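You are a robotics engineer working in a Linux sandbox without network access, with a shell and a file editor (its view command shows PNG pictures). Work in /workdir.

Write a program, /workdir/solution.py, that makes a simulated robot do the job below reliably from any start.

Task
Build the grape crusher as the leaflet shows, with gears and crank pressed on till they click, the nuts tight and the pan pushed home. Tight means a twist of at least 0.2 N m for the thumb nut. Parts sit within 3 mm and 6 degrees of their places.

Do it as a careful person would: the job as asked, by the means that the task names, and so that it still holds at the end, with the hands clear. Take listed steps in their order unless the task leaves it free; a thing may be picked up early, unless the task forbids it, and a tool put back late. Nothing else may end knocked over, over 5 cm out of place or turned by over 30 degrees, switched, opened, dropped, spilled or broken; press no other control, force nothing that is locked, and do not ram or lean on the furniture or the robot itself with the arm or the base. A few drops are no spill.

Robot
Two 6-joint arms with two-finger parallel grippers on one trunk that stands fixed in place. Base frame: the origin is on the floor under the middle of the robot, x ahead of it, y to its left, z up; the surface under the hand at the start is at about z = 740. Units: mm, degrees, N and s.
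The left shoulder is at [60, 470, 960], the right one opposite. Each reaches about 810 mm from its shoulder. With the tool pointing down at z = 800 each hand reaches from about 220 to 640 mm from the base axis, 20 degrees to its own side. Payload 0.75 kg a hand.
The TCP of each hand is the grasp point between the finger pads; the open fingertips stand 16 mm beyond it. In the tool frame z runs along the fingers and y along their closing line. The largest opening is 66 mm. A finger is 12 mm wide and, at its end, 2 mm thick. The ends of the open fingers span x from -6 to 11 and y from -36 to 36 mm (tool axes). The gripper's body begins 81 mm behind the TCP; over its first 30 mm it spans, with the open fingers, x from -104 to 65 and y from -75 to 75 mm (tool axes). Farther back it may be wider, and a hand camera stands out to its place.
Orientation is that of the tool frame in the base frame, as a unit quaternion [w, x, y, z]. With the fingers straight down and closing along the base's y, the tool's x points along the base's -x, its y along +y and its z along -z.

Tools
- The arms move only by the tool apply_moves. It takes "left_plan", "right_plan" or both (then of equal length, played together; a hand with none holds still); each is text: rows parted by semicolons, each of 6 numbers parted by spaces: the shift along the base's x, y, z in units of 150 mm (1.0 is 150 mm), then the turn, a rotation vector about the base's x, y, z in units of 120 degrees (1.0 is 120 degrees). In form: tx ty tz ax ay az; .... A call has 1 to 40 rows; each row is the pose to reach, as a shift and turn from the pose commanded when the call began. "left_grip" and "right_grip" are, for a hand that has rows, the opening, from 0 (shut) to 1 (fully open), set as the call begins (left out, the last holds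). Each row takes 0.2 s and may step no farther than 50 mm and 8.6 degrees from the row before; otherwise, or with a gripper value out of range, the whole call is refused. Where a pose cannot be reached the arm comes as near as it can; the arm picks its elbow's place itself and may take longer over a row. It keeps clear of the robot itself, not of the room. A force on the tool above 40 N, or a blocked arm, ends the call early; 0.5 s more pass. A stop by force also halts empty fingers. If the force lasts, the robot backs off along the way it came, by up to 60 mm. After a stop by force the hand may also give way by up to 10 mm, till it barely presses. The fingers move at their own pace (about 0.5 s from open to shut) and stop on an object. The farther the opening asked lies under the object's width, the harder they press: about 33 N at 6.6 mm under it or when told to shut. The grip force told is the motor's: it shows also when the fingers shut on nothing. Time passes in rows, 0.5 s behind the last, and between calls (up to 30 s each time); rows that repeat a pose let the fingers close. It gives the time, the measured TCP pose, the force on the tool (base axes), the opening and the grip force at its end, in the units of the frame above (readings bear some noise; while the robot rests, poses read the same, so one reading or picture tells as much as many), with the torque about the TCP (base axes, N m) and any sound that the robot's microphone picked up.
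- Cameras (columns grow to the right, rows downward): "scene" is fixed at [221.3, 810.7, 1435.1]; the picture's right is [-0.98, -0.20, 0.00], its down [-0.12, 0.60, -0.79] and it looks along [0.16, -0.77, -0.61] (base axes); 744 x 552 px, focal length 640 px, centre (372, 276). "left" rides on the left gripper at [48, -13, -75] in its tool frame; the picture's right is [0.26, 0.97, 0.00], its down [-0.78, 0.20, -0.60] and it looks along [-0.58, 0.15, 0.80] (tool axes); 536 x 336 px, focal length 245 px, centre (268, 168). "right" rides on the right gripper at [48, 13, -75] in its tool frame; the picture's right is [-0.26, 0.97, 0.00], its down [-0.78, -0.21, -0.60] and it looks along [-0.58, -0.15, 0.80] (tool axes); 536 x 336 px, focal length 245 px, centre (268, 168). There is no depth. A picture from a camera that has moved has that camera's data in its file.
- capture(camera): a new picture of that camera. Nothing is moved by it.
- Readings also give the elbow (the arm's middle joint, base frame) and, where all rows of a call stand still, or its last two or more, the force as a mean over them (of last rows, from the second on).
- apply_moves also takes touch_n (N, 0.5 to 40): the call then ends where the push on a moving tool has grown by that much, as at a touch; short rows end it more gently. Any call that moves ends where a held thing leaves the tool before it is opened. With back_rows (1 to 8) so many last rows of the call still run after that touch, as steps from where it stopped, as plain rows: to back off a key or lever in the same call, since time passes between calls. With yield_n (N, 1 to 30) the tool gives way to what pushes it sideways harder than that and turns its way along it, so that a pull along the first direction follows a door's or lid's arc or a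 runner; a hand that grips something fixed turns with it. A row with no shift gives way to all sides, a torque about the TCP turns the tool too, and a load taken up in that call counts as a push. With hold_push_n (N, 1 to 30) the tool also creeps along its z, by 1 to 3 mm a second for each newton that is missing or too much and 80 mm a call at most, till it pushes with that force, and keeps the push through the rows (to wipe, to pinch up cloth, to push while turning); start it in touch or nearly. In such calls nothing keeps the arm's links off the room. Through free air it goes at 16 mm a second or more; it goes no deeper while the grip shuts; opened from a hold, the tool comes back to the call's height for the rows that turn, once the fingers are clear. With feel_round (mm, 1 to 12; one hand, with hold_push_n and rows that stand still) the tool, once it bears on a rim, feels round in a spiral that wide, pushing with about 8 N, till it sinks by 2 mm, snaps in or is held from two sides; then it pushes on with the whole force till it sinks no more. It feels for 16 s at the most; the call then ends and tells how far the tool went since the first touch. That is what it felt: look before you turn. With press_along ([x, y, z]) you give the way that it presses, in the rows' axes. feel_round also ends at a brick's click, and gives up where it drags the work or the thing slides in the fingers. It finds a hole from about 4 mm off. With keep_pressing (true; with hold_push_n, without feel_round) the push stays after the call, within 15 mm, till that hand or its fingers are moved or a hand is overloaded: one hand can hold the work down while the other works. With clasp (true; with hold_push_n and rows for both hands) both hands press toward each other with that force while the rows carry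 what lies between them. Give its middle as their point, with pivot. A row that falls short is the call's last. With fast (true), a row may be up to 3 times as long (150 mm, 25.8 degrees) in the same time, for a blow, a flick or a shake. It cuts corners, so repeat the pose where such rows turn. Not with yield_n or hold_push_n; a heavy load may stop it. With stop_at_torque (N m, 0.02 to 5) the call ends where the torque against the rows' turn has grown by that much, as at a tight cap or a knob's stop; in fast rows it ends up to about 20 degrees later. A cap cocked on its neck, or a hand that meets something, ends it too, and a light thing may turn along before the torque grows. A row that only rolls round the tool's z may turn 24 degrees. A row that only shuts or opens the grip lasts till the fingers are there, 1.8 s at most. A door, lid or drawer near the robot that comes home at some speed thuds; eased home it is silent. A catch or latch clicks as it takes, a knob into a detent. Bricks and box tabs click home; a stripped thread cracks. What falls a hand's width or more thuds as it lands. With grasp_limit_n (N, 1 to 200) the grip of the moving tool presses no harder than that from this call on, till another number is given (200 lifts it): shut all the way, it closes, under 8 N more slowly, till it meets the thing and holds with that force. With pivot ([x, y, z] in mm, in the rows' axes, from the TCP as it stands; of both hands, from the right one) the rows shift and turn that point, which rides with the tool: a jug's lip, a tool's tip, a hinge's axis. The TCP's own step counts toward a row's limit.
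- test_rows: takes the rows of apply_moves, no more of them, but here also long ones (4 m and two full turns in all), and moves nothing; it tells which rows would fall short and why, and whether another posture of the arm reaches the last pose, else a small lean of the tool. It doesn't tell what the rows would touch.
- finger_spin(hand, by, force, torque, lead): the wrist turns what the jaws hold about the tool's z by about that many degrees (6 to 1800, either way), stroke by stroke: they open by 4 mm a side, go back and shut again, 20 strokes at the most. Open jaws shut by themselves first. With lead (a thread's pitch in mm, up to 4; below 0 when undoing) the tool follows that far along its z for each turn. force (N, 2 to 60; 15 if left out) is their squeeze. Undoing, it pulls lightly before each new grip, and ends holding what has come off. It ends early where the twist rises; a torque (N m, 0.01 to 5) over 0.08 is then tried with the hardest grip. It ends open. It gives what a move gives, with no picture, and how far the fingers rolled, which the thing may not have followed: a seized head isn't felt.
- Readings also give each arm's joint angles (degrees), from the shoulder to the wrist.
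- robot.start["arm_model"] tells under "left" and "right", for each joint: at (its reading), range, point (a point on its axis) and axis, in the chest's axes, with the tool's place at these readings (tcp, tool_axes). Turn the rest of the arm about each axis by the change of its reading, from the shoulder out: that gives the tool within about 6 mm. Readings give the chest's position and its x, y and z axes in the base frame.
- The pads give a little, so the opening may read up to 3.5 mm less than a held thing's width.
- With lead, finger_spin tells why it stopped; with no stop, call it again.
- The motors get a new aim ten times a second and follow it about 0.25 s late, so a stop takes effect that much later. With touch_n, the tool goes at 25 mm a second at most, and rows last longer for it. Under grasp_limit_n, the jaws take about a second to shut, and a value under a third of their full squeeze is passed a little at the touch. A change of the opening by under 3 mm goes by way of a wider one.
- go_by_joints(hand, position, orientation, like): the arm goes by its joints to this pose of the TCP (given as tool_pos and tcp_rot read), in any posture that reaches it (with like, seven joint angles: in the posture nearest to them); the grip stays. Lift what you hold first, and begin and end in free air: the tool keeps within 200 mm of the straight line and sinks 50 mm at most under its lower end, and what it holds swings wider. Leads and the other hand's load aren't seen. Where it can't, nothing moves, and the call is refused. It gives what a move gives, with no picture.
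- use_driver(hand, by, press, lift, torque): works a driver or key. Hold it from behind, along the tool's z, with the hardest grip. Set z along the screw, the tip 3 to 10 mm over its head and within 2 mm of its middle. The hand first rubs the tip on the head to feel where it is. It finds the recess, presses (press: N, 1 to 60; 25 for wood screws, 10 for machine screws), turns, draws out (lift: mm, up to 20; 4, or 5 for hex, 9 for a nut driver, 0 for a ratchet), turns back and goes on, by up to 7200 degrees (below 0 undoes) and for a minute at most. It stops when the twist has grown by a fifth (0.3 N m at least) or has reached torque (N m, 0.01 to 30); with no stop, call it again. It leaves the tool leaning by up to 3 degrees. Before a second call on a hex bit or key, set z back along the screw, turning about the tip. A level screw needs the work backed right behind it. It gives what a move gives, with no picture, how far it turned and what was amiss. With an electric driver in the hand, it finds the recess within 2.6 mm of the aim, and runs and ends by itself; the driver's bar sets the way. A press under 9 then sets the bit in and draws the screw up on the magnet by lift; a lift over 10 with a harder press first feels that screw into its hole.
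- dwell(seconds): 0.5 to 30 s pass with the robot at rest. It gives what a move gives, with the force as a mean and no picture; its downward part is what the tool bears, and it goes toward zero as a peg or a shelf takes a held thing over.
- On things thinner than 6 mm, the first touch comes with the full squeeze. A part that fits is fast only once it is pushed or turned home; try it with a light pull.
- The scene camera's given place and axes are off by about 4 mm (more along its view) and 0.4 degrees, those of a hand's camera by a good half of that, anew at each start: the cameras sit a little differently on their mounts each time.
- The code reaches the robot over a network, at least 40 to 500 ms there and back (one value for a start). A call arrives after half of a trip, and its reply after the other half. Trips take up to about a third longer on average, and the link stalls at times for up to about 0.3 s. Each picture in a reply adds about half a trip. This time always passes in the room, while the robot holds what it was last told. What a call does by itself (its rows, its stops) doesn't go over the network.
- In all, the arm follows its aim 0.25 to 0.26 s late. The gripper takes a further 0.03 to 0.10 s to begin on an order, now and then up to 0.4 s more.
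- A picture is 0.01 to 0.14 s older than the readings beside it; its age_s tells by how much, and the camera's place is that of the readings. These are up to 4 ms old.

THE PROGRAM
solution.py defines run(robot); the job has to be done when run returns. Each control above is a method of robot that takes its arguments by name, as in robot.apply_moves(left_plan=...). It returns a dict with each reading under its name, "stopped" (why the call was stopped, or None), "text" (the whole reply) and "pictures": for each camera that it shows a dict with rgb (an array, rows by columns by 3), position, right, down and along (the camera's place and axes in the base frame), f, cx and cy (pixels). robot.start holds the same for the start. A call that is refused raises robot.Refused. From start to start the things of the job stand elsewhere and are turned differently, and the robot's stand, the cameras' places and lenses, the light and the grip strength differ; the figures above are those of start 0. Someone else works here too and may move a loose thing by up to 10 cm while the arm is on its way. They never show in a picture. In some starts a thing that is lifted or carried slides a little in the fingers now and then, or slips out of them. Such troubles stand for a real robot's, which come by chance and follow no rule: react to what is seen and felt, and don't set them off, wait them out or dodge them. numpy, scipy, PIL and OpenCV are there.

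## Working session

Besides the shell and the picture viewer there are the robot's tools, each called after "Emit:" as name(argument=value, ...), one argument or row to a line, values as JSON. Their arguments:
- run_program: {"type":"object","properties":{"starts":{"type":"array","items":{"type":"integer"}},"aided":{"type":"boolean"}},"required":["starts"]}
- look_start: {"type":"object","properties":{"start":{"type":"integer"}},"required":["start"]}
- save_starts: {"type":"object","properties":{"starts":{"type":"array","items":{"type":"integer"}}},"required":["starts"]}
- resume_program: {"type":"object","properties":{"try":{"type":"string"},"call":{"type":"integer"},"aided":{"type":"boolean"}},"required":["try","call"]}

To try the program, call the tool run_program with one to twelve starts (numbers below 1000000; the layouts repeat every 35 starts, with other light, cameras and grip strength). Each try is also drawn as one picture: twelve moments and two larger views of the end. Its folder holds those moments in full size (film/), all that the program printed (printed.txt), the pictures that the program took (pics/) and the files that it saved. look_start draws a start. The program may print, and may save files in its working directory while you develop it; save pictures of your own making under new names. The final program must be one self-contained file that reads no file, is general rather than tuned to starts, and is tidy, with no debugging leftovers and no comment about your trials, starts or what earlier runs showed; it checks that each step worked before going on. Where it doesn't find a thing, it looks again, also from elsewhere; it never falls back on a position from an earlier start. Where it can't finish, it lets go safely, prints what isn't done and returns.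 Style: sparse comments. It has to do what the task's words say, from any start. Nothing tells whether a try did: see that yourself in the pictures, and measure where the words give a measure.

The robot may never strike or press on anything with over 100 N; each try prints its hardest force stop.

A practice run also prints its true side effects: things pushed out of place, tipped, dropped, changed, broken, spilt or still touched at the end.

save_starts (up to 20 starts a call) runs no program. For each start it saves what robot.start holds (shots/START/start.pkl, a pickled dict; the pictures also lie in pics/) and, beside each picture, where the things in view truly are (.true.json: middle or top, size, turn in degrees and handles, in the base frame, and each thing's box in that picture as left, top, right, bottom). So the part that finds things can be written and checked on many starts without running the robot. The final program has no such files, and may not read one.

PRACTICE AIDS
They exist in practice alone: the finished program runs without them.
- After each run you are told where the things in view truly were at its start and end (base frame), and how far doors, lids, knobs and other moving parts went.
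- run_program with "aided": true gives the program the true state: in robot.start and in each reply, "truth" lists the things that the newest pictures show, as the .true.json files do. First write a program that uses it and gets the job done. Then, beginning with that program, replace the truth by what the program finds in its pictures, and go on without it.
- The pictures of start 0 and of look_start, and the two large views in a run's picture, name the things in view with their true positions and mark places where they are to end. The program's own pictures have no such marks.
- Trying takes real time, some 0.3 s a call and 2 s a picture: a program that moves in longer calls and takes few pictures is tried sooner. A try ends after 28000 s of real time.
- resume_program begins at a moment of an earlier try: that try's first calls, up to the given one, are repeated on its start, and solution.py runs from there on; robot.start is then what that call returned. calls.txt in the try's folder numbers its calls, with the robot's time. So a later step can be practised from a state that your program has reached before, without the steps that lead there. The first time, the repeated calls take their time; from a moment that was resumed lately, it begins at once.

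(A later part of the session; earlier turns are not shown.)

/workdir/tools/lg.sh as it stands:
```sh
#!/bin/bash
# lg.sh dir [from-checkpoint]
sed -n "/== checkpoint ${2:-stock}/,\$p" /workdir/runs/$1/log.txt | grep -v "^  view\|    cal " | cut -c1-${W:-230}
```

Emit:
run_program(
  starts=[141,154,149,140,142,144,151,188,237,160,146,174],
  aided=true,
)

```text
start 141: the program ran to its end; ended at 2295 s after 1116 calls; force stops 0; side effects: none; picture: runs/047_start141/film.png
truly, at the start (base frame, mm): mash pan middle [360.0, 218.0, 773.0], turned 62.0 degrees; bearing block middle [385.0, -182.0, 748.0], turned -125.0 degrees; bearing block middle [485.0, -16.0, 749.0], turned -16.0 degrees; bearing block middle [370.0, -103.0, 748.0], turned -151.0 degrees; bearing block middle [512.0, 282.0, 754.0], turned 90.0 degrees; short shaft roller middle [468.0, -344.0, 776.0], turned -92.0 degrees; long shaft roller middle [456.0, -413.0, 776.0], turned -92.0 degrees; clamp bar middle [442.0, -275.0, 749.0], turned -178.0 degrees; clamp bar middle [665.0, -358.0, 749.0], turned 86.0 degrees; hopper middle [561.0, 136.0, 776.0], turned 7.0 degrees; gear middle [512.0, -481.0, 795.0], turned -92.0 degrees; gear middle [510.0, -545.0, 795.0], turned -92.0 degrees; crank middle [382.0, 52.0, 798.0], turned -90.0 degrees; thumb nut middle [306.0, -510.0, 748.0], turned -43.0 degrees; thumb nut middle [537.0, -585.0, 750.0], turned 50.0 degrees; thumb nut middle [311.0, -571.0, 748.0], turned 134.0 degrees
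truly, at the end (base frame, mm): mash pan middle [508.0, -150.0, 772.0], turned -89.0 degrees; bearing block middle [576.0, -127.0, 836.0], turned -89.0 degrees; bearing block middle [476.0, -129.0, 836.0], turned -89.0 degrees; short shaft roller middle [521.0, -128.0, 841.0], turned -89.0 degrees; long shaft roller middle [512.0, -171.0, 841.0], turned -89.0 degrees; clamp bar middle [575.0, -148.0, 856.0], turned -89.0 degrees; clamp bar middle [476.0, -150.0, 856.0], turned 91.0 degrees; hopper middle [526.0, -150.0, 890.0], turned 91.0 degrees; gear middle [461.0, -129.0, 841.0], turned -89.0 degrees; gear middle [462.0, -171.0, 841.0], turned 91.0 degrees; crank middle [432.0, -176.0, 819.0], turned -89.0 degrees; thumb nut middle [577.0, -228.0, 876.0], turned -166.0 degrees; thumb nut middle [477.0, -230.0, 876.0], turned 174.0 degrees; thumb nut middle [474.0, -70.0, 876.0], turned -74.0 degrees; thumb nut middle [574.0, -69.0, 876.0], turned -15.0 degrees; cocktail napkin middle [455.0, 498.0, 755.0], its own corners [[432.0, 520.0, 744.0], [421.0, 620.0, 741.0], [444.0, 436.0, 773.0], [537.0, 452.0, 740.0]], 32% lying open
Trouble: the right arm was stopped on its way: out of reach.

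start 154: the program ran to its end; ended at 2312 s after 1149 calls; force stops 0; side effects: none; picture: runs/047_start154/film.png
truly, at the start (base frame, mm): mash pan middle [410.0, 359.0, 773.0], turned -89.0 degrees; bearing block middle [444.0, 443.0, 748.0], turned -16.0 degrees; bearing block middle [348.0, 112.0, 748.0], turned -169.0 degrees; bearing block middle [596.0, 209.0, 759.0], turned -98.0 degrees; bearing block middle [406.0, 111.0, 748.0], turned -1.0 degrees; short shaft roller middle [467.0, -220.0, 776.0], turned -91.0 degrees; long shaft roller middle [456.0, -289.0, 776.0], turned -91.0 degrees; clamp bar middle [589.0, -320.0, 760.0], turned -91.0 degrees; clamp bar middle [693.0, -300.0, 750.0], turned 155.0 degrees; hopper middle [653.0, 336.0, 774.0], turned 148.0 degrees; gear middle [513.0, -356.0, 795.0], turned -91.0 degrees; crank middle [410.0, 192.0, 798.0], turned -89.0 degrees; thumb nut middle [321.0, -257.0, 748.0], turned 90.0 degrees; thumb nut middle [304.0, -316.0, 748.0], turned 81.0 degrees; thumb nut middle [336.0, -465.0, 748.0], turned 31.0 degrees; thumb nut middle [572.0, -463.0, 751.0], turned -18.0 degrees
truly, at the end (base frame, mm): mash pan middle [494.0, -6.0, 772.0], turned -77.0 degrees; short shaft roller middle [503.0, 17.0, 841.0], turned -77.0 degrees; long shaft roller middle [502.0, -27.0, 841.0], turned -77.0 degrees; clamp bar middle [561.0, 9.0, 856.0], turned -77.0 degrees; clamp bar middle [463.0, -13.0, 856.0], turned -77.0 degrees; hopper middle [513.0, -3.0, 890.0], turned 103.0 degrees; gear middle [444.0, 4.0, 841.0], turned -77.0 degrees; gear middle [454.0, -38.0, 841.0], turned -77.0 degrees; crank middle [426.0, -50.0, 819.0], turned -77.0 degrees; thumb nut middle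 [542.0, 86.0, 876.0], turned -155.0 degrees; thumb nut middle [480.0, -92.0, 876.0], turned -179.0 degrees; thumb nut middle [445.0, 64.0, 876.0], turned 44.0 degrees; cocktail napkin middle [455.0, 648.0, 755.0], its own corners [[432.0, 670.0, 744.0], [421.0, 770.0, 741.0], [444.0, 586.0, 773.0], [537.0, 602.0, 740.0]], 32% lying open; roller board middle [501.0, -318.0, 775.0], turned -91.0 degrees
Trouble: a block does not go in.
Trouble: a block has moved.
Trouble: a block was not where it had been seen.
Trouble: the left arm was stopped on its way: stopped in row 12 (left hand): the held thing left the tool; the commanded pose is now the measured one.

start 149: the program ran to its end; ended at 2928 s after 1417 calls; force stops 0; side effects: none; picture: runs/047_start149/film.png
truly, at the start (base frame, mm): mash pan middle [362.0, 454.0, 773.0], turned -3.0 degrees; bearing block middle [291.0, 40.0, 748.0], turned -92.0 degrees; bearing block middle [398.0, -54.0, 748.0], turned -119.0 degrees; bearing block middle [373.0, 136.0, 748.0], turned 26.0 degrees; bearing block middle [533.0, 130.0, 748.0], turned -22.0 degrees; short shaft roller middle [455.0, -194.0, 776.0], turned -90.0 degrees; long shaft roller middle [445.0, -264.0, 776.0], turned -90.0 degrees; clamp bar middle [649.0, -172.0, 749.0], turned -90.0 degrees; clamp bar middle [559.0, -468.0, 749.0], turned -20.0 degrees; hopper middle [587.0, 362.0, 776.0], turned -103.0 degrees; gear middle [503.0, -330.0, 795.0], turned -90.0 degrees; gear middle [503.0, -394.0, 795.0], turned -90.0 degrees; crank middle [413.0, 254.0, 798.0], turned -97.0 degrees; thumb nut middle [697.0, -256.0, 748.0], turned 110.0 degrees; thumb nut middle [316.0, -375.0, 748.0], turned 0.0 degrees; thumb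 nut middle [301.0, -188.0, 748.0], turned -58.0 degrees
truly, at the end (base frame, mm): mash pan middle [511.0, -2.0, 772.0], turned -90.0 degrees; short shaft roller middle [524.0, 21.0, 841.0], turned -90.0 degrees; long shaft roller middle [514.0, -23.0, 841.0], turned -90.0 degrees; clamp bar middle [479.0, -1.0, 856.0], turned 90.0 degrees; hopper middle [529.0, 0.0, 890.0], turned -90.0 degrees; gear middle [464.0, 21.0, 841.0], turned -90.0 degrees; gear middle [464.0, -23.0, 841.0], turned -90.0 degrees; crank middle [435.0, -28.0, 819.0], turned -90.0 degrees; thumb nut middle [579.0, -81.0, 876.0], turned 110.0 degrees; thumb nut middle [478.0, 79.0, 876.0], turned 49.0 degrees; thumb nut middle [578.0, 79.0, 876.0], turned -85.0 degrees; thumb nut middle [479.0, -81.0, 876.0], turned -15.0 degrees; roller board middle [386.0, -346.0, 775.0], turned -144.0 degrees; cocktail napkin middle [455.0, 648.0, 755.0], its own corners [[432.0, 670.0, 744.0], [421.0, 770.0, 741.0], [444.0, 586.0, 773.0], [537.0, 602.0, 740.0]], 32% lying open; hopper board middle [497.0, 333.0, 787.0], turned -97.0 degrees
Trouble: a nut has gone astray.
Trouble: a nut does not go in.

start 140: the program ran to its end; ended at 2358 s after 1108 calls; force stops 0; side effects: none; picture: runs/047_start140/film.png
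truly, at the start (base frame, mm): mash pan middle [348.0, 315.0, 773.0], turned 81.0 degrees; bearing block middle [623.0, 59.0, 748.0], turned 89.0 degrees; bearing block middle [349.0, -38.0, 748.0], turned 29.0 degrees; bearing block middle [442.0, 83.0, 748.0], turned -59.0 degrees; bearing block middle [472.0, 389.0, 748.0], turned -45.0 degrees; short shaft roller middle [434.0, -255.0, 776.0], turned -86.0 degrees; long shaft roller middle [428.0, -326.0, 776.0], turned -86.0 degrees; clamp bar middle [443.0, -521.0, 749.0], turned 176.0 degrees; clamp bar middle [664.0, -437.0, 747.0], turned -94.0 degrees; hopper middle [601.0, 258.0, 775.0], turned -15.0 degrees; gear middle [490.0, -388.0, 795.0], turned -86.0 degrees; gear middle [494.0, -452.0, 795.0], turned -86.0 degrees; crank middle [366.0, 153.0, 798.0], turned -90.0 degrees; thumb nut middle [304.0, -232.0, 748.0], turned -22.0 degrees; thumb nut middle [560.0, -285.0, 759.0], turned -61.0 degrees; thumb nut middle [315.0, -414.0, 748.0], turned 32.0 degrees
truly, at the end (base frame, mm): mash pan middle [460.0, -51.0, 772.0], turned -90.0 degrees; short shaft roller middle [474.0, -29.0, 841.0], turned -90.0 degrees; long shaft roller middle [464.0, -72.0, 841.0], turned -90.0 degrees; clamp bar middle [428.0, -51.0, 856.0], turned -90.0 degrees; hopper middle [478.0, -52.0, 890.0], turned -90.0 degrees; gear middle [414.0, -29.0, 841.0], turned -90.0 degrees; gear middle [414.0, -73.0, 841.0], turned -90.0 degrees; crank middle [384.0, -77.0, 819.0], turned -90.0 degrees; thumb nut middle [428.0, 29.0, 876.0], turned 165.0 degrees; thumb nut middle [528.0, -131.0, 876.0], turned 62.0 degrees; thumb nut middle [428.0, -131.0, 876.0], turned -117.0 degrees; thumb nut middle [528.0, 29.0, 876.0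], turned -168.0 degrees; cocktail napkin middle [405.0, 598.0, 755.0], its own corners [[382.0, 620.0, 744.0], [371.0, 720.0, 741.0], [394.0, 536.0, 773.0], [487.0, 552.0, 740.0]], 32% lying open; roller board middle [475.0, -351.0, 775.0], turned -86.0 degrees; hopper board middle [440.0, 242.0, 787.0], turned -90.0 degrees; checked tea towel middle [567.0, 599.0, 759.0], its own corners [[654.0, 565.0, 750.0], [580.0, 641.0, 741.0], [474.0, 682.0, 741.0], [584.0, 534.0, 782.0]], 20% lying open
Trouble: a block has moved.
Trouble: a block was not where it had been seen.
Trouble: the fingers did not close on a bar as they should.

start 142: the program ran to its end; ended at 901 s after 495 calls; force stops 0; side effects: none; picture: runs/047_start142/film.png
truly, at the start (base frame, mm): mash pan middle [364.0, 336.0, 773.0], turned -26.0 degrees; bearing block middle [429.0, 167.0, 759.0], turned 164.0 degrees; bearing block middle [303.0, -18.0, 748.0], turned -22.0 degrees; bearing block middle [274.0, 121.0, 757.0], turned -37.0 degrees; bearing block middle [274.0, 51.0, 748.0], turned 111.0 degrees; short shaft roller middle [405.0, -244.0, 776.0], turned -90.0 degrees; long shaft roller middle [395.0, -314.0, 776.0], turned -90.0 degrees; clamp bar middle [638.0, -359.0, 750.0], turned -179.0 degrees; clamp bar middle [477.0, -497.0, 749.0], turned 173.0 degrees; hopper middle [518.0, 241.0, 776.0], turned -91.0 degrees; gear middle [453.0, -380.0, 795.0], turned -90.0 degrees; gear middle [453.0, -444.0, 795.0], turned -90.0 degrees; crank middle [357.0, 156.0, 798.0], turned -91.0 degrees; thumb nut middle [561.0, -218.0, 759.0], turned 95.0 degrees; thumb nut middle [300.0, -255.0, 759.0], turned -29.0 degrees; thumb nut middle [271.0, -162.0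, 748.0], turned 140.0 degrees
truly, at the end (base frame, mm): mash pan middle [460.0, -50.0, 772.0], turned -90.0 degrees; bearing block middle [428.0, -71.0, 836.0], turned -90.0 degrees; bearing block middle [528.0, -71.0, 836.0], turned -90.0 degrees; bearing block middle [429.0, -29.0, 836.0], turned 90.0 degrees; bearing block middle [529.0, -28.0, 836.0], turned 90.0 degrees; short shaft roller middle [474.0, -29.0, 841.0], turned -89.0 degrees; long shaft roller middle [461.0, -71.0, 841.0], turned -90.0 degrees; clamp bar middle [428.0, -49.0, 856.0], turned -90.0 degrees; clamp bar middle [529.0, -49.0, 856.0], turned 90.0 degrees; hopper middle [518.0, 241.0, 776.0], turned -91.0 degrees; gear middle [414.0, -29.0, 841.0], turned -89.0 degrees; gear middle [312.0, 74.0, 763.0], turned 20.0 degrees; crank middle [357.0, 156.0, 798.0], turned -91.0 degrees; thumb nut middle [561.0, -218.0, 759.0], turned 95.0 degrees; thumb nut middle [300.0, -255.0, 759.0], turned -29.0 degrees; thumb nut middle [271.0, -162.0, 748.0], turned 140.0 degrees
Trouble: a block was not where it had been seen.
Trouble: the red gear does not go on its shaft.
Trouble: no grasp gets a red gear to its place.
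Trouble: no grasp gets a red gear to its place.
Trouble: no grasp gets a red gear to its place.
Trouble: no grasp gets a red gear to its place.
Trouble: no grasp gets a red gear to its place.
Trouble: no grasp gets a red gear to its place.
Trouble: no grasp gets a red gear to its place.

start 144: the program ran to its end; ended at 2206 s after 1096 calls; force stops 0; side effects: none; picture: runs/047_start144/film.png
truly, at the start (base frame, mm): mash pan middle [425.0, 360.0, 773.0], turned -27.0 degrees; bearing block middle [560.0, 121.0, 749.0], turned 3.0 degrees; bearing block middle [332.0, 0.0, 748.0], turned 7.0 degrees; bearing block middle [365.0, -77.0, 748.0], turned 121.0 degrees; bearing block middle [531.0, 391.0, 759.0], turned -42.0 degrees; short shaft roller middle [451.0, -275.0, 776.0], turned -82.0 degrees; long shaft roller middle [451.0, -346.0, 776.0], turned -82.0 degrees; clamp bar middle [587.0, -356.0, 760.0], turned -82.0 degrees; clamp bar middle [649.0, -388.0, 760.0], turned 83.0 degrees; hopper middle [680.0, 311.0, 774.0], turned -168.0 degrees; gear middle [517.0, -404.0, 795.0], turned -82.0 degrees; gear middle [526.0, -467.0, 795.0], turned -82.0 degrees; crank middle [445.0, 170.0, 798.0], turned -85.0 degrees; thumb nut middle [699.0, -312.0, 748.0], turned -113.0 degrees; thumb nut middle [650.0, -249.0, 748.0], turned 156.0 degrees; thumb nut middle [355.0, -154.0, 748.0], turned 16.0 degrees
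truly, at the end (base frame, mm): mash pan middle [510.0, -50.0, 772.0], turned -90.0 degrees; short shaft roller middle [524.0, -29.0, 841.0], turned -90.0 degrees; long shaft roller middle [514.0, -73.0, 841.0], turned -90.0 degrees; clamp bar middle [478.0, -50.0, 856.0], turned 90.0 degrees; clamp bar middle [578.0, -51.0, 856.0], turned 90.0 degrees; hopper middle [529.0, -52.0, 890.0], turned 90.0 degrees; gear middle [464.0, -29.0, 841.0], turned -90.0 degrees; gear middle [464.0, -73.0, 841.0], turned -90.0 degrees; crank middle [434.0, -81.0, 820.0], turned -90.0 degrees; thumb nut middle [478.0, 29.0, 876.0], turned -125.0 degrees; thumb nut middle [478.0, -131.0, 876.0], turned -162.0 degrees; thumb nut middle [578.0, 29.0, 876.0], turned -25.0 degrees; thumb nut middle [578.0, -131.0, 876.0], turned 159.0 degrees; cocktail napkin middle [455.0, 598.0, 755.0], its own corners [[432.0, 620.0, 744.0], [421.0, 720.0, 741.0], [444.0, 536.0, 773.0], [537.0, 552.0, 740.0]], 32% lying open; roller board middle [500.0, -368.0, 775.0], turned -82.0 degrees

start 151: the program ran to its end; ended at 2702 s after 1311 calls; force stops 0; side effects: none; picture: runs/047_start151/film.png
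truly, at the start (base frame, mm): mash pan middle [521.0, 324.0, 773.0], turned -85.0 degrees; bearing block middle [434.0, -53.0, 748.0], turned -75.0 degrees; bearing block middle [418.0, 110.0, 748.0], turned 33.0 degrees; bearing block middle [473.0, 82.0, 748.0], turned -173.0 degrees; bearing block middle [364.0, 326.0, 748.0], turned 75.0 degrees; short shaft roller middle [505.0, -244.0, 776.0], turned -90.0 degrees; long shaft roller middle [495.0, -314.0, 776.0], turned -90.0 degrees; clamp bar middle [721.0, -392.0, 749.0], turned -86.0 degrees; clamp bar middle [493.0, -502.0, 755.0], turned 92.0 degrees; hopper middle [696.0, 334.0, 776.0], turned 133.0 degrees; gear middle [553.0, -380.0, 795.0], turned -90.0 degrees; gear middle [553.0, -444.0, 795.0], turned -90.0 degrees; crank middle [508.0, 159.0, 798.0], turned -85.0 degrees; thumb nut middle [391.0, -244.0, 759.0], turned 7.0 degrees; thumb nut middle [379.0, -287.0, 751.0], turned -21.0 degrees; thumb nut middle [406.0, -184.0, 748.0], turned -148.0 degrees
truly, at the end (base frame, mm): mash pan middle [559.0, -51.0, 772.0], turned -91.0 degrees; short shaft roller middle [572.0, -30.0, 841.0], turned -91.0 degrees; long shaft roller middle [562.0, -73.0, 841.0], turned -90.0 degrees; clamp bar middle [527.0, -51.0, 856.0], turned -91.0 degrees; clamp bar middle [627.0, -52.0, 856.0], turned -90.0 degrees; hopper middle [576.0, -51.0, 890.0], turned 90.0 degrees; gear middle [512.0, -29.0, 841.0], turned -91.0 degrees; gear middle [512.0, -73.0, 841.0], turned -90.0 degrees; crank middle [483.0, -81.0, 820.0], turned -90.0 degrees; thumb nut middle [626.0, -132.0, 876.0], turned 102.0 degrees; thumb nut middle [527.0, 29.0, 876.0], turned 162.0 degrees; thumb nut middle [627.0, 28.0, 876.0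], turned -21.0 degrees; thumb nut middle [526.0, -131.0, 876.0], turned -154.0 degrees; cocktail napkin middle [505.0, 598.0, 755.0], its own corners [[482.0, 620.0, 744.0], [471.0, 720.0, 741.0], [494.0, 536.0, 773.0], [587.0, 552.0, 740.0]], 32% lying open
Trouble: a block has moved.
Trouble: a block was not where it had been seen.

start 188: the program ran to its end; ended at 2401 s after 1055 calls; force stops 0; side effects: none; picture: runs/047_start188/film.png
truly, at the start (base frame, mm): mash pan middle [393.0, 330.0, 773.0], turned -19.0 degrees; bearing block middle [482.0, 184.0, 759.0], turned -106.0 degrees; bearing block middle [621.0, 41.0, 748.0], turned 179.0 degrees; bearing block middle [334.0, 209.0, 748.0], turned 6.0 degrees; bearing block middle [492.0, 116.0, 749.0], turned 43.0 degrees; short shaft roller middle [487.0, -243.0, 776.0], turned -91.0 degrees; long shaft roller middle [476.0, -313.0, 776.0], turned -91.0 degrees; clamp bar middle [591.0, -311.0, 760.0], turned 89.0 degrees; clamp bar middle [506.0, -541.0, 749.0], turned -15.0 degrees; hopper middle [620.0, 357.0, 776.0], turned -6.0 degrees; gear middle [532.0, -380.0, 795.0], turned -91.0 degrees; gear middle [530.0, -444.0, 795.0], turned -91.0 degrees; crank middle [426.0, 184.0, 798.0], turned -97.0 degrees; thumb nut middle [586.0, -489.0, 752.0], turned -8.0 degrees; thumb nut middle [306.0, -190.0, 748.0], turned -63.0 degrees; thumb nut middle [307.0, -453.0, 748.0], turned 134.0 degrees
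truly, at the end (base frame, mm): mash pan middle [510.0, -51.0, 772.0], turned -90.0 degrees; long shaft roller middle [513.0, -72.0, 841.0], turned -89.0 degrees; clamp bar middle [478.0, -51.0, 856.0], turned -90.0 degrees; clamp bar middle [578.0, -51.0, 856.0], turned -90.0 degrees; hopper middle [528.0, -52.0, 890.0], turned -90.0 degrees; gear middle [464.0, -29.0, 841.0], turned -90.0 degrees; gear middle [463.0, -73.0, 841.0], turned -89.0 degrees; crank middle [434.0, -82.0, 821.0], turned -90.0 degrees; thumb nut middle [478.0, 29.0, 876.0], turned -1.0 degrees; thumb nut middle [578.0, 29.0, 876.0], turned -65.0 degrees; thumb nut middle [478.0, -131.0, 876.0], turned -20.0 degrees; thumb nut middle [578.0, -131.0, 876.0], turned -175.0 degrees; cocktail napkin middle [455.0, 598.0, 755.0], its own corners [[432.0, 620.0, 744.0], [421.0, 720.0, 741.0], [444.0, 536.0, 773.0], [537.0, 552.0, 740.0]], 32% lying open; roller board middle [520.0, -342.0, 775.0], turned -91.0 degrees

start 237: the program ran to its end; ended at 974 s after 451 calls; force stops 0; side effects: none; picture: runs/047_start237/film.png
truly, at the start (base frame, mm): mash pan middle [415.0, 462.0, 771.0], turned -27.0 degrees; bearing block middle [628.0, 61.0, 748.0], turned 29.0 degrees; bearing block middle [366.0, 244.0, 759.0], turned 7.0 degrees; bearing block middle [385.0, 307.0, 759.0], turned -179.0 degrees; bearing block middle [616.0, 176.0, 759.0], turned -118.0 degrees; short shaft roller middle [495.0, -191.0, 776.0], turned -97.0 degrees; long shaft roller middle [477.0, -260.0, 776.0], turned -97.0 degrees; clamp bar middle [605.0, -304.0, 760.0], turned -97.0 degrees; clamp bar middle [676.0, -173.0, 757.0], turned 89.0 degrees; hopper middle [591.0,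 327.0, 776.0], turned -143.0 degrees; gear middle [526.0, -332.0, 795.0], turned -97.0 degrees; gear middle [518.0, -396.0, 795.0], turned -97.0 degrees; crank middle [435.0, 227.0, 798.0], turned -97.0 degrees; thumb nut middle [293.0, -449.0, 748.0], turned -165.0 degrees; thumb nut middle [316.0, -379.0, 748.0], turned 148.0 degrees; thumb nut middle [300.0, -259.0, 748.0], turned -144.0 degrees
truly, at the end (base frame, mm): mash pan middle [510.0, 0.0, 772.0], turned -89.0 degrees; bearing block middle [478.0, 21.0, 836.0], turned -90.0 degrees; bearing block middle [478.0, -21.0, 836.0], turned 90.0 degrees; short shaft roller middle [523.0, 21.0, 841.0], turned -90.0 degrees; long shaft roller middle [514.0, -21.0, 841.0], turned -90.0 degrees; clamp bar middle [578.0, 0.0, 856.0], turned -90.0 degrees; clamp bar middle [676.0, -173.0, 757.0], turned 89.0 degrees; hopper middle [591.0, 327.0, 776.0], turned -143.0 degrees; gear middle [526.0, -332.0, 795.0], turned -97.0 degrees; gear middle [518.0, -396.0, 795.0], turned -97.0 degrees; crank middle [435.0, 227.0, 798.0], turned -97.0 degrees; thumb nut middle [293.0, -449.0, 748.0], turned -165.0 degrees; thumb nut middle [503.0, -436.0, 748.0], turned 52.0 degrees; thumb nut middle [316.0, -379.0, 748.0], turned 148.0 degrees; thumb nut middle [300.0, -259.0, 748.0], turned -144.0 degrees; cocktail napkin middle [455.0, 648.0, 755.0], its own corners [[432.0, 670.0, 744.0], [421.0, 770.0, 741.0], [444.0, 586.0, 773.0], [537.0, 602.0, 740.0]], 32% lying open
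Trouble: a block has moved.
Trouble: a block was not where it had been seen.
Trouble: a bar has moved.
Trouble: a bar has moved.
Trouble: a bar has moved.
Trouble: a bar has moved.
Trouble: a bar has moved.
Trouble: a bar has moved.
Trouble: a bar has moved.
Trouble: a bar has moved.

start 160: the program ran to its end; ended at 2324 s after 1207 calls; force stops 0; side effects: none; picture: runs/047_start160/film.png
truly, at the start (base frame, mm): mash pan middle [427.0, 439.0, 773.0], turned 74.0 degrees; bearing block middle [317.0, 280.0, 759.0], turned -72.0 degrees; bearing block middle [670.0, 318.0, 748.0], turned -139.0 degrees; bearing block middle [367.0, 111.0, 748.0], turned 117.0 degrees; bearing block middle [311.0, -17.0, 748.0], turned -15.0 degrees; short shaft roller middle [442.0, -232.0, 776.0], turned -82.0 degrees; long shaft roller middle [441.0, -303.0, 776.0], turned -82.0 degrees; clamp bar middle [677.0, -343.0, 749.0], turned 83.0 degrees; clamp bar middle [619.0, -306.0, 760.0], turned -82.0 degrees; hopper middle [552.0, 305.0, 776.0], turned -99.0 degrees; gear middle [508.0, -360.0, 795.0], turned -82.0 degrees; crank middle [382.0, 240.0, 798.0], turned -99.0 degrees; thumb nut middle [349.0, -92.0, 748.0], turned -40.0 degrees; thumb nut middle [434.0, -480.0, 752.0], turned 12.0 degrees; thumb nut middle [328.0, -345.0, 752.0], turned -83.0 degrees; thumb nut middle [394.0, -140.0, 748.0], turned -30.0 degrees
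truly, at the end (base frame, mm): mash pan middle [509.0, -1.0, 772.0], turned -90.0 degrees; short shaft roller middle [523.0, 21.0, 841.0], turned -90.0 degrees; long shaft roller middle [513.0, -22.0, 841.0], turned -91.0 degrees; clamp bar middle [578.0, -2.0, 856.0], turned 90.0 degrees; clamp bar middle [477.0, 0.0, 856.0], turned -91.0 degrees; hopper middle [528.0, -2.0, 890.0], turned -91.0 degrees; gear middle [463.0, 21.0, 841.0], turned -90.0 degrees; gear middle [463.0, -21.0, 841.0], turned -91.0 degrees; crank middle [356.0, -27.0, 751.0], turned -103.0 degrees; thumb nut middle [578.0, 79.0, 876.0], turned -2.0 degrees; thumb nut middle [478.0, 80.0, 876.0], turned 139.0 degrees; thumb nut middle [477.0, -80.0, 876.0], turned 130.0 degrees; cocktail napkin middle [455.0, 648.0, 755.0], its own corners [[432.0, 670.0, 744.0], [421.0, 770.0, 741.0], [444.0, 586.0, 773.0], [537.0, 602.0, 740.0]], 32% lying open; hopper board middle [468.0, 318.0, 787.0], turned -99.0 degrees; roller board middle [490.0, -324.0, 775.0], turned -82.0 degrees
Trouble: a bar has moved.
Trouble: a pose is out of reach.
Trouble: the left arm was stopped on its way: out of reach.
Trouble: the crank does not click.
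Trouble: a crank has moved.
Trouble: the crank does not click.
Trouble: the crank does not click.
Trouble: a crank has moved.
Trouble: the crank does not click.

start 146: the program ran to its end; ended at 2313 s after 1125 calls; force stops 0; side effects: none; picture: runs/047_start146/film.png
truly, at the start (base frame, mm): mash pan middle [373.0, 262.0, 773.0], turned -66.0 degrees; bearing block middle [399.0, -106.0, 748.0], turned -114.0 degrees; bearing block middle [313.0, 117.0, 748.0], turned 6.0 degrees; bearing block middle [600.0, 138.0, 759.0], turned -179.0 degrees; bearing block middle [629.0, 17.0, 748.0], turned 50.0 degrees; short shaft roller middle [455.0, -294.0, 776.0], turned -90.0 degrees; long shaft roller middle [445.0, -364.0, 776.0], turned -90.0 degrees; clamp bar middle [701.0, -403.0, 750.0], turned -180.0 degrees; clamp bar middle [694.0, -344.0, 750.0], turned -171.0 degrees; hopper middle [576.0, 334.0, 776.0], turned -107.0 degrees; gear middle [503.0, -430.0, 795.0], turned -90.0 degrees; crank middle [450.0, 104.0, 798.0], turned -86.0 degrees; thumb nut middle [306.0, -355.0, 748.0], turned -84.0 degrees; thumb nut middle [398.0, -535.0, 752.0], turned 179.0 degrees; thumb nut middle [635.0, -460.0, 759.0], turned -125.0 degrees; thumb nut middle [296.0, -302.0, 748.0], turned 105.0 degrees
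truly, at the end (base frame, mm): mash pan middle [511.0, -102.0, 772.0], turned -90.0 degrees; long shaft roller middle [514.0, -122.0, 841.0], turned -90.0 degrees; clamp bar middle [578.0, -101.0, 856.0], turned -90.0 degrees; clamp bar middle [479.0, -101.0, 856.0], turned -90.0 degrees; hopper middle [529.0, -102.0, 890.0], turned -90.0 degrees; gear middle [463.0, -80.0, 841.0], turned -90.0 degrees; gear middle [464.0, -123.0, 841.0], turned -90.0 degrees; crank middle [435.0, -130.0, 820.0], turned -90.0 degrees; thumb nut middle [579.0, -181.0, 876.0], turned 111.0 degrees; thumb nut middle [478.0, -21.0, 876.0], turned -97.0 degrees; thumb nut middle [479.0, -181.0, 876.0], turned -126.0 degrees; thumb nut middle [578.0, -21.0, 876.0], turned 11.0 degrees; cocktail napkin middle [455.0, 548.0, 755.0], its own corners [[432.0, 570.0, 744.0], [421.0, 670.0, 741.0], [444.0, 486.0, 773.0], [537.0, 502.0, 740.0]], 32% lying open; roller board middle [490.0, -392.0, 775.0], turned -90.0 degrees
Trouble: the fingers did not close on a block as they should.
Trouble: the crank does not go on its shaft.

start 174: the program ran to its end; ended at 2309 s after 1126 calls; force stops 0; side effects: none; picture: runs/047_start174/film.png
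truly, at the start (base frame, mm): mash pan middle [341.0, 245.0, 773.0], turned -128.0 degrees; bearing block middle [358.0, -37.0, 748.0], turned -5.0 degrees; bearing block middle [279.0, -56.0, 748.0], turned -2.0 degrees; bearing block middle [415.0, 96.0, 759.0], turned 12.0 degrees; bearing block middle [479.0, -8.0, 749.0], turned -78.0 degrees; short shaft roller middle [402.0, -350.0, 776.0], turned -91.0 degrees; long shaft roller middle [391.0, -420.0, 776.0], turned -91.0 degrees; clamp bar middle [569.0, -567.0, 760.0], turned -175.0 degrees; clamp bar middle [585.0, -254.0, 749.0], turned 99.0 degrees; hopper middle [514.0, 217.0, 776.0], turned 71.0 degrees; gear middle [448.0, -486.0, 795.0], turned -91.0 degrees; gear middle [448.0, -550.0, 795.0], turned -91.0 degrees; crank middle [347.0, 70.0, 798.0], turned -98.0 degrees; thumb nut middle [434.0, -283.0, 748.0], turned -24.0 degrees; thumb nut middle [398.0, -504.0, 759.0], turned 93.0 degrees; thumb nut middle [292.0, -615.0, 748.0], turned 84.0 degrees
truly, at the end (base frame, mm): mash pan middle [459.0, -150.0, 772.0], turned -90.0 degrees; short shaft roller middle [473.0, -129.0, 841.0], turned -90.0 degrees; long shaft roller middle [463.0, -171.0, 841.0], turned -90.0 degrees; clamp bar middle [427.0, -151.0, 856.0], turned 90.0 degrees; clamp bar middle [527.0, -151.0, 856.0], turned 90.0 degrees; hopper middle [477.0, -151.0, 890.0], turned 90.0 degrees; gear middle [413.0, -128.0, 841.0], turned -90.0 degrees; gear middle [413.0, -170.0, 841.0], turned -90.0 degrees; crank middle [383.0, -171.0, 819.0], turned -90.0 degrees; thumb nut middle [527.0, -70.0, 876.0], turned -58.0 degrees; thumb nut middle [427.0, -70.0, 876.0], turned 40.0 degrees; thumb nut middle [427.0, -230.0, 876.0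], turned -21.0 degrees; thumb nut middle [527.0, -230.0, 876.0], turned 125.0 degrees; cocktail napkin middle [405.0, 497.0, 755.0], its own corners [[382.0, 520.0, 744.0], [371.0, 620.0, 741.0], [394.0, 437.0, 772.0], [487.0, 452.0, 740.0]], 32% lying open; roller board middle [436.0, -448.0, 775.0], turned -91.0 degrees; checked tea towel middle [567.0, 500.0, 759.0], its own corners [[654.0, 466.0, 750.0], [580.0, 541.0, 741.0], [474.0, 582.0, 741.0], [584.0, 435.0, 782.0]], 20% lying open
Trouble: a pan has moved.
Trouble: the right arm was stopped on its way: stopped in row 11 (right hand): the held thing left the tool; the commanded pose is now the measured one.
```

```bash
cd /workdir; grep -l "NO PRESSES" runs/047_*/log.txt; W=170 tools/lg.sh 047_start142 yellow | head -90
```

```text
runs/047_start140/log.txt
runs/047_start146/log.txt
runs/047_start149/log.txt
runs/047_start160/log.txt
== checkpoint yellow call 395 t 694.00
  best_plan red gear loose [ 454.36 -443.23  795.3 ] 4.17 [('start:r/w45/l48', 'goal:r/w45/l67')] 
  close_on red gear width 44.70 of 45.40 miss [ 0.78  0.77 -0.58] 
    off peg 25.61 0.74 [-0.08 -0.46  0.46]
  best_plan red gear held [ 454.53 -443.45  794.98] 3.89 [('start:r/w45/l24', 'goal:r/w45/l67')] 
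    frame [-0.27 -0.45  0.45  2.42  1.81  0.47]
    frame [-0.18 -0.32  0.22  1.85  1.05  0.27]
    peck from [-0.19  0.   -0.35 -8.63 -0.49 -0.84] aside [ 0.  0. -0.]
    frame [-0.41 -0.44  0.    2.48  1.82  0.74]
    peck to [-5.18  1.25  0.21] left 5.18 seen [-0.3   0.45  0.19 -5.49 -0.31 -0.12] [-4.1 -2.7  1.8] T[-95, -21, 100] y-90 t90
    peck from [ 0.24  0.17 -0.33 -8.99 -0.2   0.38] aside [ 0.  0. -0.]
    rub from 6.66 to [ 2.85 -4.02  1.68] [-2.   0.2  0.1] T[-86, -24, 102] y-91 t90
    frame [ 0.06 -0.72 -0.15  2.57  1.34  1.28]
    peck to [ 2.84 -4.05  1.63] left -2.84 seen [-0.04  0.24 -1.52  3.34 -2.85  1.72] [-2.   0.2  0.1] T[-86, -25, 102] y-91 t90
    slide 0 17.09 [-1.  -1.  -2.4] T[-83, -22, 101] y-92 t89
    slide 7 17.11 [1.1 1.  1.1] T[-83, -22, 101] y-90 t90
    slide -7 18.32 [-0.1 -0.3 -2.6] T[-84, -22, 102] y-90 t90
    slide 13 15.36 [-1.1 -1.9 -1.3] T[-81, -22, 100] y-90 t90
    slide -13 16.61 [-0.4  0.1 -1.7] T[-82, -22, 102] y-90 t91
    slide 4 8.88 [-13.9 -12.7   7.2] T[-75, -21, 100] y-88 t91
    slide -4 10.84 [-0.2 -2.  -3.9] T[-77, -21, 101] y-90 t90
    push (5, 0, -1.2) [-3.92  0.17  0.   -9.25 -0.28 -0.09] [-7.9 -2.9  3.6] 0
    push (8, 0, -2) [-3.92 -0.1   0.21 -8.87 -0.23 -0.42] [-11.9  -3.1   4.8] 0
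    push (8, -4, 0) [-3.93 -0.14  0.34 -8.75 -0.62 -0.54] [-14.1   0.5   2.7] 0
    push (8, 4, -2) [-3.96 -0.27  0.52 -8.79 -0.19 -0.42] [-9.8 -3.3  2.6] 0
TROUBLE red the red gear does not go on its shaft
  regain done t 797.40 
    frame now [479.1  -47.98 740.  ] 0.22 2
  best_plan red gear held [ 454.56 -443.47  794.98] inf [] 
  set_down done t 837.60 
  inspect ('red gear',) [300.83  71.42 765.27] -> red gear [312.5   76.27 761.17] [0.   0.34 0.94] 0.52 0.80 clue 1.00 
  best_plan red gear loose [312.5   76.27 761.17] inf [] 
TROUBLE red no grasp gets a red gear to its place
  regain done t 845.40 
    frame now [479.32 -47.87 740.  ] -0.01 2
  best_plan red gear loose [312.5   76.27 761.17] inf [] 
TROUBLE red no grasp gets a red gear to its place
  regain done t 856.40 
    frame now [479.19 -47.38 740.  ] 0.14 2
  best_plan red gear loose [312.5   76.27 761.17] inf [] 
TROUBLE red no grasp gets a red gear to its place
  regain done t 864.10 
    frame now [479.05 -47.89 740.  ] 0.02 2
  best_plan red gear loose [312.5   76.27 761.17] inf [] 
TROUBLE red no grasp gets a red gear to its place
  regain done t 871.80 
    frame now [479.12 -48.11 740.  ] -0.05 2
  best_plan red gear loose [312.5   76.27 761.17] inf [] 
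TROUBLE red no grasp gets a red gear to its place
  regain done t 879.30 
    frame now [479.32 -47.29 740.  ] 0.03 2
  best_plan red gear loose [312.5   76.27 761.17] inf [] 
TROUBLE red no grasp gets a red gear to its place
  regain done t 887.00 
    frame now [479.36 -47.81 740.  ] 0.03 2
  best_plan red gear loose [312.5   76.27 761.17] inf [] 
TROUBLE red no grasp gets a red gear to its place
GAVE UP red
RSS 212 cpu 85.40
```

```bash
cd /workdir && W=170 tools/lg.sh 047_start160 nut4 | head -130
```

```text
== checkpoint nut4 call 1041 t 2033.30
    frame now [524.2   2.  740. ] -0.53 2
  best_plan crank loose [389.83 243.53 820.5 ] 3.17 [('start:l/w21/l9', 'goal:l/w21/l15')] 
  close_on crank width 19.60 of 21.20 miss [-1.18  0.41 -2.35] 
    off peg 24.60 0.70 [ 0.29 -0.74 -0.9 ]
  best_plan crank held [390.68 243.15 820.88] 3.13 [('start:l/w21/l10', 'goal:l/w21/l16')] 
    peck from [-0.1  -0.24  0.02 -9.38 -0.19  0.02] aside [ 0.  0. -0.]
    peck to [-6.56  1.18 -1.79] left 6.56 seen [-0.19 -0.54  0.3  -6.55  1.24 -1.8 ] [-1.4  1.8  0.4] T[-112, -25, 78] y-90 t90
    peck from [  0.25   0.33   0.17 -10.69   1.03  -1.18] aside [ 0.  0. -0.]
    peck to [ 0.5   0.44 -0.76] left -0.50 seen [ 0.19  0.53  0.14  0.07  0.84 -1.41] [-6.   5.2 -0.3] T[-105, -26, 79] y-90 t89
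    slide 0 12.21 [-4.   5.3 -0.1] T[-105, -27, 79] y-90 t89
    slide 7 14.90 [-1.1  0.2 -0.4] T[-108, -25, 79] y-90 t90
    slide -7 16.87 [ 2.1 -1.2 -2.7] T[-110, -29, 82] y-90 t90
  STOP apply_moves stopped in row 3 (left hand): the held thing left the tool; the commanded pose is now the measured one
    slide 13 -2.63 [ 2.5 -3.2  1.4] T[-106, -18, 79] y-91 t88
    push (5, 0, -1.2) [11.52 -0.85  1.58 17.4   7.33 22.79] [ 0.  -2.3 -1. ] 0
    push (8, 0, -2) [10.8  -1.97  2.61 28.79 14.1  36.63] [-5.4 -1.4 -1.5] 0
    push (8, -4, 0) [10.1  -2.04  2.14 27.07 10.   38.47] [-4.3  0.4 -6.1] 0
    push (8, 4, -2) [10.11 -2.44  2.61 30.43 15.95 51.26] [-11.5   0.1  -2.6] 0
TROUBLE crank a pose is out of reach
  regain done t 2107.20 
  TEXT 1095 left hand out of reach, approached as far as the arm can: row 1 (row 1: the arm is stretched; short by 20.0 mm and 1.0 degrees)
TROUBLE crank the left arm was stopped on its way: out of reach
  regain done t 2108.90 
    frame now [524.09   2.7  740.  ] -0.38 2
    poke plan left 2.05 [ 0.94  0.   -0.34] [-86.3 -21.  109.6]
    poke left [-71.03 -11.72 109.18] [-3.4 -0.4  0.6] -15.27
    poke plan left 2.05 [ 0.94  0.   -0.34] [-86.3 -21.  109.6]
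    poke left [-71.04 -12.64 109.54] [-9.7  3.2  1.3] -15.27
TROUBLE crank the crank does not click
  regain done t 2153.70 
    frame now [524.11   2.64 740.  ] -0.27 2
  best_plan crank loose [443.71 -17.97 840.6 ] 3.32 [('start:r/w21/l70', 'goal:r/w21/l70')] 
TROUBLE crank a crank has moved
  regain done t 2172.30 
    frame now [523.93   2.6  740.  ] -0.44 2
    poke plan left 1.57 [ 0.94  0.   -0.34] [-86.3   -6.42 102.24]
    poke left [-70.71   0.27 103.2 ] [-5.2  4.2  0.4] -15.57
    poke plan left 1.57 [ 0.94  0.   -0.34] [-86.3   -6.42 102.24]
    poke left [-69.87   1.29 101.74] [-11.    4.3   1.3] -16.42
TROUBLE crank the crank does not click
  regain done t 2213.10 
    frame now [524.18   2.41 740.  ] -0.28 2
    poke plan right 1.79 [ 0.94  0.   -0.34] [-86.3   -6.42 102.24]
    poke right [-70.43 -12.05 103.82] [-6.6 -5.   3.3] -15.86
    poke plan left 1.87 [ 0.94  0.   -0.34] [-86.3   -6.42 102.24]
    poke left [-70.26   3.6  100.93] [-7.6 -2.2 -1.2] -16.06
TROUBLE crank the crank does not click
  regain done t 2266.00 
    frame now [524.27   2.12 740.  ] -0.32 2
  best_plan crank loose [439.91 -12.83 842.24] 3.60 [('start:r/w21/l46', 'goal:r/w21/l41')] 
TROUBLE crank a crank has moved
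  regain done t 2286.90 
    frame now [523.92   2.3  740.  ] -0.79 2
    poke plan right 0.73 [ 0.94  0.   -0.34] [-86.3   -0.31 104.77]
    poke right [-71.38  -5.36 104.34] [-7.4 -2.8  0.5] -14.94
    poke plan right 0.73 [ 0.94  0.   -0.34] [-86.3   -0.31 104.77]
    poke right [-71.49  -6.99 104.93] [-9.9 -4.2  0.4] -14.83
TROUBLE crank the crank does not click
GAVE UP crank
RSS 210 cpu 140.51
```

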